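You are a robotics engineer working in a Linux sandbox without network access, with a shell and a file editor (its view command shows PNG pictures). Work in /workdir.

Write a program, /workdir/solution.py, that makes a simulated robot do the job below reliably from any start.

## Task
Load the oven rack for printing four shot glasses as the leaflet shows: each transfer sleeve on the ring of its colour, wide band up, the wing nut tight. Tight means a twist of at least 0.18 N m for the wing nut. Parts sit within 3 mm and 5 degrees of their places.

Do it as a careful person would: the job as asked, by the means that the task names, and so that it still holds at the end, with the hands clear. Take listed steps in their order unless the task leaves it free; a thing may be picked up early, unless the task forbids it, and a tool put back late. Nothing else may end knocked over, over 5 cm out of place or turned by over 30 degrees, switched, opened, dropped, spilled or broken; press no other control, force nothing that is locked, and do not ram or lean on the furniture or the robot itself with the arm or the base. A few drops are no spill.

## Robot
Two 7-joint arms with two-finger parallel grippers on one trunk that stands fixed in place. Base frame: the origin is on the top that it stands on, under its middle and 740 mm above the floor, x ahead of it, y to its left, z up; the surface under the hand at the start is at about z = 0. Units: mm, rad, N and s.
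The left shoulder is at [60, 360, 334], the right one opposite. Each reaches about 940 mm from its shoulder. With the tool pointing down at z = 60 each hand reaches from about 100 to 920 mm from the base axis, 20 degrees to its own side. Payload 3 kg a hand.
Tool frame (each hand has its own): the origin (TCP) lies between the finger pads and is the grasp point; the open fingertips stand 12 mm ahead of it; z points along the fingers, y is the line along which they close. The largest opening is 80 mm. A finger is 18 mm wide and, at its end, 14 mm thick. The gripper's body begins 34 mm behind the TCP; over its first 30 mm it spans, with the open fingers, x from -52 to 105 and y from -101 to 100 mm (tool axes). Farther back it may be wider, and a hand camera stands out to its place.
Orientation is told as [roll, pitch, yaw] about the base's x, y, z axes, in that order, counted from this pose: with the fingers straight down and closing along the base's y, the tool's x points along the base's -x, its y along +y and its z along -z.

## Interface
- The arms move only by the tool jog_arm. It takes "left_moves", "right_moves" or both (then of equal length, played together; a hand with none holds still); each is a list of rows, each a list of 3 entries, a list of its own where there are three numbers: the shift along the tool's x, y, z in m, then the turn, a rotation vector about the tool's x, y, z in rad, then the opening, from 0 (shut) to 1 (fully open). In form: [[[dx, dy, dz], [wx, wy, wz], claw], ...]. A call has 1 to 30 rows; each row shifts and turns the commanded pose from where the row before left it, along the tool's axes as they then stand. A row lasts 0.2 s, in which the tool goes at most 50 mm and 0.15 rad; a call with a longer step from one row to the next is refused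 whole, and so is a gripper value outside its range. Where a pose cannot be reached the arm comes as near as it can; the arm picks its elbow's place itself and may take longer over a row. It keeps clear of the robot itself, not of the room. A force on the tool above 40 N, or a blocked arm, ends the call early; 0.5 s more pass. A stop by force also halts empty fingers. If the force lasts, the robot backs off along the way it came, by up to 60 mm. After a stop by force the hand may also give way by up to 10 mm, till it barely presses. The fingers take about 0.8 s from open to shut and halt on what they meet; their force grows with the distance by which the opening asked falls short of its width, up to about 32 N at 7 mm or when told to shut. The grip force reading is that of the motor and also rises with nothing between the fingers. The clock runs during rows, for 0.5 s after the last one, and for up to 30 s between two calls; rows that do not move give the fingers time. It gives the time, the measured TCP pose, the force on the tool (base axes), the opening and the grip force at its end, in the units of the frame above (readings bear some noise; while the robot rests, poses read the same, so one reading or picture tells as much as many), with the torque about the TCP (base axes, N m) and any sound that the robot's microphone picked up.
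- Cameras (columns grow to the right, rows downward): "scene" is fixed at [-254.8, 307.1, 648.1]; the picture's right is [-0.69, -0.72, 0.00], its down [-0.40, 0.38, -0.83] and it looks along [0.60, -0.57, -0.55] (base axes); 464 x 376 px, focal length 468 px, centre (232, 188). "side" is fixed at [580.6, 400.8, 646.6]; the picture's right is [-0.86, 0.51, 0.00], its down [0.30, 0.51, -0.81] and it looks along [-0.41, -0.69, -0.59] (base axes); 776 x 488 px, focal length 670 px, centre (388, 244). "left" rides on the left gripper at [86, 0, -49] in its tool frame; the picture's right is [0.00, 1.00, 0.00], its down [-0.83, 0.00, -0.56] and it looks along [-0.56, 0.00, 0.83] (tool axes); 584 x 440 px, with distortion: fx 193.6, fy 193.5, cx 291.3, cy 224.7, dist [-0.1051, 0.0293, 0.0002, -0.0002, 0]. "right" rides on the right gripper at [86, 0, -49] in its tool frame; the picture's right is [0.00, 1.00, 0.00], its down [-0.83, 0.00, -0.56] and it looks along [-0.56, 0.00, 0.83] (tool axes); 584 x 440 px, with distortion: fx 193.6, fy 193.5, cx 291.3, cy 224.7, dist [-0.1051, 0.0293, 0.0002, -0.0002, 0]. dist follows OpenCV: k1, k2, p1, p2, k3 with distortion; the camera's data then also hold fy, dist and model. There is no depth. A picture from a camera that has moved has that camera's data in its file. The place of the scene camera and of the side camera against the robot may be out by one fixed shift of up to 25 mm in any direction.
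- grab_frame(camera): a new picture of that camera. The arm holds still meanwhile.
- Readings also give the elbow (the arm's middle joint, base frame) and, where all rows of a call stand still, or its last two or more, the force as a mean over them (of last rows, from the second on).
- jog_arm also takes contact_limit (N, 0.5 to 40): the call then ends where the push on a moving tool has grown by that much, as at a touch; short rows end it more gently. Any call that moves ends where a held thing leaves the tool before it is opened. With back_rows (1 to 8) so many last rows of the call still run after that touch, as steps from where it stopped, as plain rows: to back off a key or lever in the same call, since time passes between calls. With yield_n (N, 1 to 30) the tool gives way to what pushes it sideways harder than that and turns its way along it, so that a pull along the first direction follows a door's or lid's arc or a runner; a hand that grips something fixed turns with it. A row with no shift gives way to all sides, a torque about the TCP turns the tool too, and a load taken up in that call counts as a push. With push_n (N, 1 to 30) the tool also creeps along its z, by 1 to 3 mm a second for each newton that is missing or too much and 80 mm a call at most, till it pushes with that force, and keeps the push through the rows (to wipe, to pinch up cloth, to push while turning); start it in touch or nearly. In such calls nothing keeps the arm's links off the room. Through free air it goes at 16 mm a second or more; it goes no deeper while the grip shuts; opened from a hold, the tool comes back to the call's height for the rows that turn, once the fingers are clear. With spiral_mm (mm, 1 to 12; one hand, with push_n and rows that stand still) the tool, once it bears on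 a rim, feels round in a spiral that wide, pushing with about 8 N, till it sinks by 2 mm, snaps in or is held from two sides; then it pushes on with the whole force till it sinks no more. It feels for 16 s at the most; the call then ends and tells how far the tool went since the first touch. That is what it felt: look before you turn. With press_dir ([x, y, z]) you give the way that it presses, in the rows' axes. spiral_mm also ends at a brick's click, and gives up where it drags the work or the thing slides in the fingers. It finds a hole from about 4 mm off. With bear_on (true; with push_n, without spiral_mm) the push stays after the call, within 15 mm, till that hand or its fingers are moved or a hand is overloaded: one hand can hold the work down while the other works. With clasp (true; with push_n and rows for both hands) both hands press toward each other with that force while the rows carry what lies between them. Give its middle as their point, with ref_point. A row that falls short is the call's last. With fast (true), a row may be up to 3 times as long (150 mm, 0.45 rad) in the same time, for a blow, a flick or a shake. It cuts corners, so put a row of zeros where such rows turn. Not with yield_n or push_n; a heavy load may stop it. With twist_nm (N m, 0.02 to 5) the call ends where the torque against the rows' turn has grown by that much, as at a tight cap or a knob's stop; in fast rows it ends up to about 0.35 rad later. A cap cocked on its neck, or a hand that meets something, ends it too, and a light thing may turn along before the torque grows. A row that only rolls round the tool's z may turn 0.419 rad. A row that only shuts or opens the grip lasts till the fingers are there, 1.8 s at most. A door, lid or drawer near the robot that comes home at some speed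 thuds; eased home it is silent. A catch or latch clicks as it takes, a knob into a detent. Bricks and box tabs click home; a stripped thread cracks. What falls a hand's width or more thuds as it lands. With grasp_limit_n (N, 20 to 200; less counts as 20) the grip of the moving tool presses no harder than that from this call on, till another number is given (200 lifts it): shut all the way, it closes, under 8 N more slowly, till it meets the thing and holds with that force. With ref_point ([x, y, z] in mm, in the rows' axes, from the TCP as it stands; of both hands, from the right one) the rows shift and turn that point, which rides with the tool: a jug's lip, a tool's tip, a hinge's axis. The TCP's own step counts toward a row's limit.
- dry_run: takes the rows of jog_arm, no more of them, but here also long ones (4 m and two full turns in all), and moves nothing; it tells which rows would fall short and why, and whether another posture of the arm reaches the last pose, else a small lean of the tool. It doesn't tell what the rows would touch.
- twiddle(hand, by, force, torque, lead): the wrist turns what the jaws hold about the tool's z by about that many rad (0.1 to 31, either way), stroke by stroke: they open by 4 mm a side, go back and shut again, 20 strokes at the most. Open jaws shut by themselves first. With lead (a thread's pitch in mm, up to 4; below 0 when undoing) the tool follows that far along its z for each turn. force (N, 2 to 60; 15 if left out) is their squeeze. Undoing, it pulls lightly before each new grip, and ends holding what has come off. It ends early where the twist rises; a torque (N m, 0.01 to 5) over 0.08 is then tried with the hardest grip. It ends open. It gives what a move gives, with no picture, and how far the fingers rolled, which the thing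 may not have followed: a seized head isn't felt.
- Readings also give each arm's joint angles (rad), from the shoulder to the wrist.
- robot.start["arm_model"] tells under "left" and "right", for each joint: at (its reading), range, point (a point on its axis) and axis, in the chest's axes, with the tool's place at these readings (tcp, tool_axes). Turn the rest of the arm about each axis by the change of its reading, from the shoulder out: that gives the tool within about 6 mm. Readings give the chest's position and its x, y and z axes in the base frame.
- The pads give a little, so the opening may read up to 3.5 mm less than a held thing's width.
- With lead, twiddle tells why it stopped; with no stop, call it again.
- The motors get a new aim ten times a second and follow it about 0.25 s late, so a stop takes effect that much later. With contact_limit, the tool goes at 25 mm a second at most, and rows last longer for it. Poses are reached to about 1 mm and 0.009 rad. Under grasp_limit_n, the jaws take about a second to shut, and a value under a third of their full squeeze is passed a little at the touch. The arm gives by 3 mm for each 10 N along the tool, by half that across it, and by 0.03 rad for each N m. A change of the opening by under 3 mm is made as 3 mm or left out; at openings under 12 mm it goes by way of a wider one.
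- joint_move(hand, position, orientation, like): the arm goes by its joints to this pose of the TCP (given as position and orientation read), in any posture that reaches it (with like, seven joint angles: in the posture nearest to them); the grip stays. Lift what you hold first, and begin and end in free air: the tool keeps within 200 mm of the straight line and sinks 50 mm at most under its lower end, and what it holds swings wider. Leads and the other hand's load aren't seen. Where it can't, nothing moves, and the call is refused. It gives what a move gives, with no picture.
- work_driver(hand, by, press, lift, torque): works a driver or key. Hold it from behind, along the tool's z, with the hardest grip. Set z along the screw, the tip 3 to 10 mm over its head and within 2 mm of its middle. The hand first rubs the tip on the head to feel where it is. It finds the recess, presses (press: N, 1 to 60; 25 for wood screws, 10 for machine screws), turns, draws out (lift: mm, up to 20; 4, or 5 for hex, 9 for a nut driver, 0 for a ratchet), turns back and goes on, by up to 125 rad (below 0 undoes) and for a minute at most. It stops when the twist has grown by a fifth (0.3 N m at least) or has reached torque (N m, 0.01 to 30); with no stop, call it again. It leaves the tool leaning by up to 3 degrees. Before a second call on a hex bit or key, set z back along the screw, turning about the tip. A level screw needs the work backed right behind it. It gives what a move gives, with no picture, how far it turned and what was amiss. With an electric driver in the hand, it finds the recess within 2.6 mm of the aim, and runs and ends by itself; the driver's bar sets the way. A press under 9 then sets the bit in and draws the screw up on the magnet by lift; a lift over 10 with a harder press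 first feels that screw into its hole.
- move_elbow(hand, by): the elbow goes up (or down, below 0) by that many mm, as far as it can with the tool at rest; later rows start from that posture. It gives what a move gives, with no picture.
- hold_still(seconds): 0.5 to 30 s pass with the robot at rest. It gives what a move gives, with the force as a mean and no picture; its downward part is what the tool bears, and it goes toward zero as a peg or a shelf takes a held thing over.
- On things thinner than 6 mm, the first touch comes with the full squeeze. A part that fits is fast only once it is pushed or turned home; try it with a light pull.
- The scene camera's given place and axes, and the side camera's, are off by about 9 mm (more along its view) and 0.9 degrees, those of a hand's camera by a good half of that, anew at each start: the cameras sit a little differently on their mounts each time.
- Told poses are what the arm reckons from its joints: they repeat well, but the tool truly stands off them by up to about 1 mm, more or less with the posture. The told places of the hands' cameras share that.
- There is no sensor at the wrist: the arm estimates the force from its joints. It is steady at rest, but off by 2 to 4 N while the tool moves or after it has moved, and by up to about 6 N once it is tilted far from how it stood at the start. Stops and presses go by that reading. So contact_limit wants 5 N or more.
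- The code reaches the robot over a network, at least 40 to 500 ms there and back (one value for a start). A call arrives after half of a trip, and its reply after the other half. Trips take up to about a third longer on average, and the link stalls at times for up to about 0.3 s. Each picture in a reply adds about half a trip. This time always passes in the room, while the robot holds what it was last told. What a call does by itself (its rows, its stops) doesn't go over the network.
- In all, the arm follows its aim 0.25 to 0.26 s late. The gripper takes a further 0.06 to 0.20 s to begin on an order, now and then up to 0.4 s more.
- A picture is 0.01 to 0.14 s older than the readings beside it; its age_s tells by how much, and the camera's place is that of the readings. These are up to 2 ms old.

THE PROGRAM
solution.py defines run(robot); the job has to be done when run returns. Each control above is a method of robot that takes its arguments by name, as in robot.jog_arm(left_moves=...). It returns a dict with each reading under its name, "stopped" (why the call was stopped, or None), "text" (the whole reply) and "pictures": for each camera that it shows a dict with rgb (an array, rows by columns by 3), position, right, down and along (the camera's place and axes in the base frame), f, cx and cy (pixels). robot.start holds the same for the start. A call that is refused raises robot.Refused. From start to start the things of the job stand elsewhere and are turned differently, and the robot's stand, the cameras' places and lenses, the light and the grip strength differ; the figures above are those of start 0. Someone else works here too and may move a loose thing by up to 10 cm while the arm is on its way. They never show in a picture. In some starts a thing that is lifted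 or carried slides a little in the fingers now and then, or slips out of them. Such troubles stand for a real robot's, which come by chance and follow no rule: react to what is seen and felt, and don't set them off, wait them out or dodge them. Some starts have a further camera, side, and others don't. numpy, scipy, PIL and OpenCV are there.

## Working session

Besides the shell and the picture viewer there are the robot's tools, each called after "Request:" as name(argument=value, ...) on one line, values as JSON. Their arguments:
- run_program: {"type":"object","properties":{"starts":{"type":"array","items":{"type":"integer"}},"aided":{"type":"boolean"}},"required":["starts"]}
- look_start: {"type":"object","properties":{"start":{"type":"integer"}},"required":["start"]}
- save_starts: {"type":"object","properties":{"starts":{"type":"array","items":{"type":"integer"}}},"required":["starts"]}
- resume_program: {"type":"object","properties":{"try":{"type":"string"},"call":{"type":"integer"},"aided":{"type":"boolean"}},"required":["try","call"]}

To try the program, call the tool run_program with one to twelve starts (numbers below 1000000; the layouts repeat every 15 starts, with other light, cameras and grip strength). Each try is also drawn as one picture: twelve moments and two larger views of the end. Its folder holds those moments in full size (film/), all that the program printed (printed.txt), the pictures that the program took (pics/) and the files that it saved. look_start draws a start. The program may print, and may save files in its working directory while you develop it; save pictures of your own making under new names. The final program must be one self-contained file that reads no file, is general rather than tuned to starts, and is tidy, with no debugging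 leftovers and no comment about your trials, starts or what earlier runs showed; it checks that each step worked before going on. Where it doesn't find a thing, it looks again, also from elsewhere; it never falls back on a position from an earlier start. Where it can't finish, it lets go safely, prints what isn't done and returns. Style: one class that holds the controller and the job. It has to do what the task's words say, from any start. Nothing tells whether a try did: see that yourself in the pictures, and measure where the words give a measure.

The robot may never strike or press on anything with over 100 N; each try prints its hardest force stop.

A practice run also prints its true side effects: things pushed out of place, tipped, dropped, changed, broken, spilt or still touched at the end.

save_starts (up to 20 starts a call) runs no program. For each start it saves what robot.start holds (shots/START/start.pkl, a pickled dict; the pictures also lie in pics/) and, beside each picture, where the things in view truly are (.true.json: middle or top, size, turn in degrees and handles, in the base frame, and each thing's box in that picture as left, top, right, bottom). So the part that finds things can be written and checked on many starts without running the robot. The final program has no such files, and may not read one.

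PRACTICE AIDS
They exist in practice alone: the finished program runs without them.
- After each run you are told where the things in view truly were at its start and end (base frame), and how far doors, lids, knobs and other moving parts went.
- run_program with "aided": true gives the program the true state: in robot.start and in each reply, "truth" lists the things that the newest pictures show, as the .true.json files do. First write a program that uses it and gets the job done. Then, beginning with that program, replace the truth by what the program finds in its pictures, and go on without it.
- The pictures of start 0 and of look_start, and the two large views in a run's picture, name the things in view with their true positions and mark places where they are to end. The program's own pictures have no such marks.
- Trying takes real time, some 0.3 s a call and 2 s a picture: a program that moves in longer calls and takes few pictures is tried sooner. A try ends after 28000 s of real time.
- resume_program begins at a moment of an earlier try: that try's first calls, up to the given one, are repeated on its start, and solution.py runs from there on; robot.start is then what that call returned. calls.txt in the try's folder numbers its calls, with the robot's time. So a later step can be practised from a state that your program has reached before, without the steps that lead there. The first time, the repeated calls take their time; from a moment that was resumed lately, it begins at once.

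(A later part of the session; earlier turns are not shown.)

```bash
cd /workdir && grep -n -E "#|\"\"\"" solution.py | cut -c1-190 | head -220; grep -n -E "^class |^def |^import |^from " solution.py
```

```text
1:"""Loads the oven rack: glasses, transfer sleeves, wraps, hold-down cross, wing nut.
4:"""
14:# The right arm. The left one is its mirror image in y, at the same joint angles.
28:# Each link as runs of balls in its own frame: first ball, last ball (x, y, z, radius), count.
46:# The hand and the arm's stand with the margins by which the robot keeps them apart.
55:# The rack in its own frame.
61:# Seeing: the part of the picture above the gripper's body, the searched area, and chroma by colour.
66:# The widths, in pixels, of the rounds of a search for an outline.
69:# Heights on a sleeve: its wide band, and its picture, which the wrap covers.
72:# Places of the hand camera (x, y, z) with the hand's yaw and pitch in degrees; those for the rack count from it.
79:# The wrist keeps ahead of this x. Posts stand in for what lies beyond the searched area or has not been looked at yet.
86:    """A sort of part. hold: the pads' height on it; entry, release, seat: heights of its foot on the rack."""
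99:# Holds, the best first. On a standing part: the tool's pitch against it, in degrees. On a part that lies on its side:
100:# the pads' share of its height, and that pitch. There a wrap is taken across, not by its wall.
104:# Ways to turn a tipped nut, and to move one in any pose: the tool's yaw against the nut's lean, and its pitch at taking
105:# and at setting down, in degrees.
114:    """The job cannot go on."""
118:    """Rotation matrices about the x (0), y (1) or z (2) axis."""
130:    """Tool axes that close level; a positive pitch brings the hand camera over the TCP."""
151:    """Axes and origin of the right arm's stand, six links and tool."""
173:    """Closed-form inverse kinematics; also the distance to the nearest joint limit (-1: no solution)."""
195:    """The postures after a straight shift of the tool, which the robot makes with the least motion of its joints.
199:    """
230:    """The least distance between two sets of balls."""
237:    """The least distance between balls and upright posts (x, y, radius, top)."""
250:    """A part as balls in its own frame, which has its origin at the foot."""
265:    """A part or the rack. lean: from upright toward its yaw; seat: the ring or rod that it sits on."""
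271:    """A round part on its side or on its rim on the table, with its top toward the yaw."""
277:    """A fallen round part with either end as its top, in each of some colours."""
288:    """The height of its foot at which a part has left its place, or its peg or rod."""
293:    """The ways to hold a part, the best first: how it is gripped, at which pitch, and by which wall."""
304:    """Turns of a fallen part by fingers that shut on it at a slant: where it lies meanwhile, and the tool's ways."""
314:    """Pushes of a fallen part with the shut fingers: where it lies meanwhile, and the tool's ways."""
331:    """The pixels of points; those behind the camera land far outside the picture."""
343:    """The image's values at pixels; zero outside it."""
349:    """Which points lie behind one of the balls."""
362:    """How near chroma values come to a named colour: 0 to 1."""
370:    """Edge strength (0 to 1) with the doubled angle of its normal, as two channels."""
387:    """solids: convex point sets; rims: closed lines on top; bore: the upper and lower rim of a tube."""
414:    """Points along the edges of a shape that show from an eye, and their tangents, in the shape's frame."""
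435:        """How far inside the corners' outline the points appear."""
458:    """Searches across an outline for edges: their pixels, the normals and the edges' strengths (0 to 1)."""
483:    """The view from where the camera truly sits: shifted (mm) and turned (0.01 rad) off its told place."""
490:    """Fits outlines to the edges in pictures; gives the parameters and the share of the outlines that is borne out.
494:    """
528:    """The picture laid on the level plane at a height, and how much it counts at each cell."""
536:    """The weighted mean of (layer, weight) pairs."""
545:    """How well the edges seen from above bear out a thing, when that is shifted from the origin to each cell."""
561:    """The places (x, y, 0) and cells of the highest scores that lie apart."""
570:    """The points of one picture whose depth the other pictures agree on."""
601:    """The controller and the job. One hand works at a time."""
612:    # ---- readings and plain moves ----
621:        """The resting arm and the camera mast as balls."""
626:        """The held part as balls in the tool's frame."""
630:        """Plays rows of (shift in mm, turn); False if the call was stopped."""
637:        """Moves the TCP straight to a pose; False if the move was stopped."""
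645:        """Rolls the tool about its own axis; gives the angle that it made."""
651:        """Drives the fingers to an opening and returns the width that they reach."""
656:    # ---- planning ----
662:        """All that stands on the table, as upright posts."""
681:        """How well the links keep off the robot and the room: 1 is ample, 0 touches."""
691:        """For each tool attitude, the ease of a stroke through its points, and the posture at the first.
694:        """
721:        """The best way in to a part's place for each tool yaw: its ease, and the posture and the part's foot at the hover."""
746:        """One hold that suits both the part's place and the goal, with the ways in to both; or None."""
769:        """The best way for the pads through points that begin above the rack's rod."""
779:        """A nearby free place for the rack at which the arms reach all of it well.
782:        """
810:        """The ease of the arm, of the hand with its load, of their height and place, and of the hand's tilt."""
819:        """A few joint-space corners that lead to the goal posture, or None. detour: not the straight way."""
852:        """One short move by the joints, in halves if the robot will not make it whole."""
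863:        """A straight move in joint space, in legs so short that the robot takes no way of its own."""
868:        """Takes the arm, with what it holds, to a posture around all that is known; backs off where it is stopped."""
882:    # ---- seeing ----
885:        """A picture from the hand's camera, with all that is needed to measure in it."""
902:        """Pictures from those stations (x, y, z, yaw, pitch in degrees) that the hand can get to."""
913:        """The balls of all known parts that may hide something."""
918:        """A copy of a thing, moved to where the pictures show it, with the quality of the fit."""
931:        """Where the four coloured rings most likely lie."""
948:        """Whether the rings in sight have the colours that they would have with the rack at that place."""
957:        """Looks whether the rack is still about where it was, and takes over its place."""
965:        """Fits the rack, with its load, and the camera's seat on the hand together; False if they are not borne out."""
993:        """Takes over a new place of the rack, for all that sits on it too."""
1001:        """Up to so many parts of a sort that stand on the table: by rim and colour, then by their whole outline."""
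1025:        """Fits of a round part, started with a lean at the free places where its outline shows best."""
1039:        """A round part that lies on its side or leans on something, if there is one; takes more pictures of its ends."""
1051:        """The nut in whatever way it has come to lie, if it is there: by its colour, then by its outline."""
1066:        """The chroma and the brightness of a round part's wall at some heights, for each picture that shows it there."""
1077:        """How much a lying part's top looks like one: a sleeve has its wide band there, a glass no shadowed mouth."""
1089:        """Whether the pictures bear out a part on its seat: a sleeve by its wide band, a wrap by its dark, plain wall."""
1100:        """Which points lie far from all the places where parts have stood, once there are such."""
1105:        """The first long line on the table beyond the rack and the parts, else a line just beyond them."""
1113:        """Upright posts that cover all else that stands on the table; specks in the air are left out."""
1134:        """Finds the rack, the loose parts and all that is in the way, each time from somewhat different places.
1137:        """
1177:    # ---- handling one part ----
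1180:        """Moves the hand straight so that its part is square to the table at a place; False if it does not get there."""
1190:        """Whether the fingers still have their part."""
1197:        """Finds how the part sits in the fingers."""
1226:        """Looks whether a loose part is still about where it was, and takes over its place."""
1233:        """Takes a part from the table; True once it hangs in the fingers at the hover."""
1266:        """Measures the rack and the held part in one picture; gives the place for its foot, or None if the rack is gone."""
1275:        """Lowers the held part onto its peg or rod; True once it is down."""
1301:        """Turns the seated cross back by as much as it has turned in the fingers."""
1307:        """Lowers the held part onto the table; True once it is down."""
1314:        """Takes the held part to a place, lets go of it there and draws back; True if it is seen there."""
1339:        """Takes a part to a place on the rack or on the table, else back; True if it is seen at the goal."""
1358:        """Places amid those where parts have stood, well apart and in easy reach, with the most room around them."""
1371:        """How well the hand gets at a part, summed over some holds."""
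1375:        """A free spot from where a part can be taken in a better hold, and the hold to get it there; or None.
1378:        """
1397:        """The way to swivel or push a fallen part to where it can be taken."""
1413:        """Gets a fallen part into the open without lifting it; False if there is no way to."""
1428:        """A loose neighbour that keeps the hand from a part, a free spot for it, and the hold; or None."""
1443:        """Lifts the rack a little by its rod and stands it at a place close by; True if it is seen afterwards."""
1466:        """Shifts the rack if that brings its pegs into better reach."""
1473:    # ---- the wing nut ----
1476:        """For each tool yaw, the way straight down until the open hand is just above a spot on the table."""
1484:        """The ways to take a dropped nut and to set it down where it can be turned again, if possible nearer to upright."""
1503:        """Takes a dropped nut, by the tips of its wings if it can, and sets it down better; False if there is no way to."""
1520:        """The yaw and posture above the nut from which the hand, pointing down, can roll by half a turn."""
1527:        """Three pictures over half a turn of the hand above the nut."""
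1537:        """The nut's height and yaw on its rod, by its colour."""
1548:        """Turns the nut by half turns until it holds the twist twice running. spare: the roll left for the first stroke."""
1569:        """Tightens the wing nut with the left hand, which has the room to roll above it."""
1592:    # ---- the job ----
1595:        """The places of a sort on the rack, the nearest to the arm first."""
1605:        """Whether a part is on its seat, and the cross square over the glasses."""
1613:        """The handiest transfer that brings a part of a sort nearer to one of the open seats; or None."""
1632:        """Makes the next transfer, at need with less than the usual margins; False if the table has to be surveyed."""
1644:        """Whether all parts of a sort are seen on their seats from around the rack."""
1649:        """One step of the leaflet."""
1669:        """Stands down whatever is still held and takes the hand out of the way."""
5:from copy import copy
6:from itertools import product
7:from types import SimpleNamespace
9:import cv2
10:import numpy as np
11:from scipy.spatial import cKDTree
12:from scipy.spatial.transform import Rotation
85:def sort(height, radius, hold, opening, width, entry, seat, **more):
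113:class Unfinished(Exception):
117:def turn(axis, angle):
129:def attitude(yaw, pitch):
134:def apply(matrix, vector):
138:def inverse(matrix):
142:def fold(angle, period=2 * np.pi):
146:def length(vector):
150:def link_frames(q):
162:def tool_pose(hand, q):
168:def slack_of(q):
172:def joint_angles(hand, tcp, axes, q7, wrist_branch, shoulder_branch):
194:def glide(hand, q, shift):
215:def placed(balls, axes, origin):
220:def arm_balls(hand, q):
224:def hand_balls(hand, opening):
229:def ball_gap(first, second):
236:def post_gap(balls, posts):
245:def heading(yaw):
249:def part_balls(name):
260:def balls_of(part):
264:def thing(name, foot, yaw=0., lean=0., colour=False, seat=None):
270:def lying(name, middle, yaw, lean=np.pi / 2):
276:def both_ways(part, colours):
283:def middle_of(part):
287:def clear_height(part):
292:def holds(part):
303:def swivels(part):
313:def pushes(part):
326:def put(item, foot, axes):
330:def project(view, points):
342:def sample(image, pixels):
348:def shadowed(eye, points, balls):
356:def chroma(rgb):
361:def likeness(tint, name):
369:def edge_field(rgb, floor):
378:def circle(radius, z, centre=(0, 0), count=48):
382:def slab(corners, normal):
386:def shape(solids, rims=(), bore=None):
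391:def tube(inner, outer, height):
413:def outline(name, eye, spacing):
457:def edge_offsets(view, points, tangents, reach):
477:def in_sight(view, points, blockers=NO_BALLS):
482:def remount(view, mount):
489:def match(sights, spread, reaches):
522:def table_points(z, step=1):
527:def from_above(view, z):
535:def blend(layers):
540:def edges_from_above(views, z):
544:def outline_score(field, item):
553:def disc(inner, outer):
560:def peaks(score, count, apart):
569:def stereo(view, others):
600:class RackLoader:
1696:def run(robot):
```

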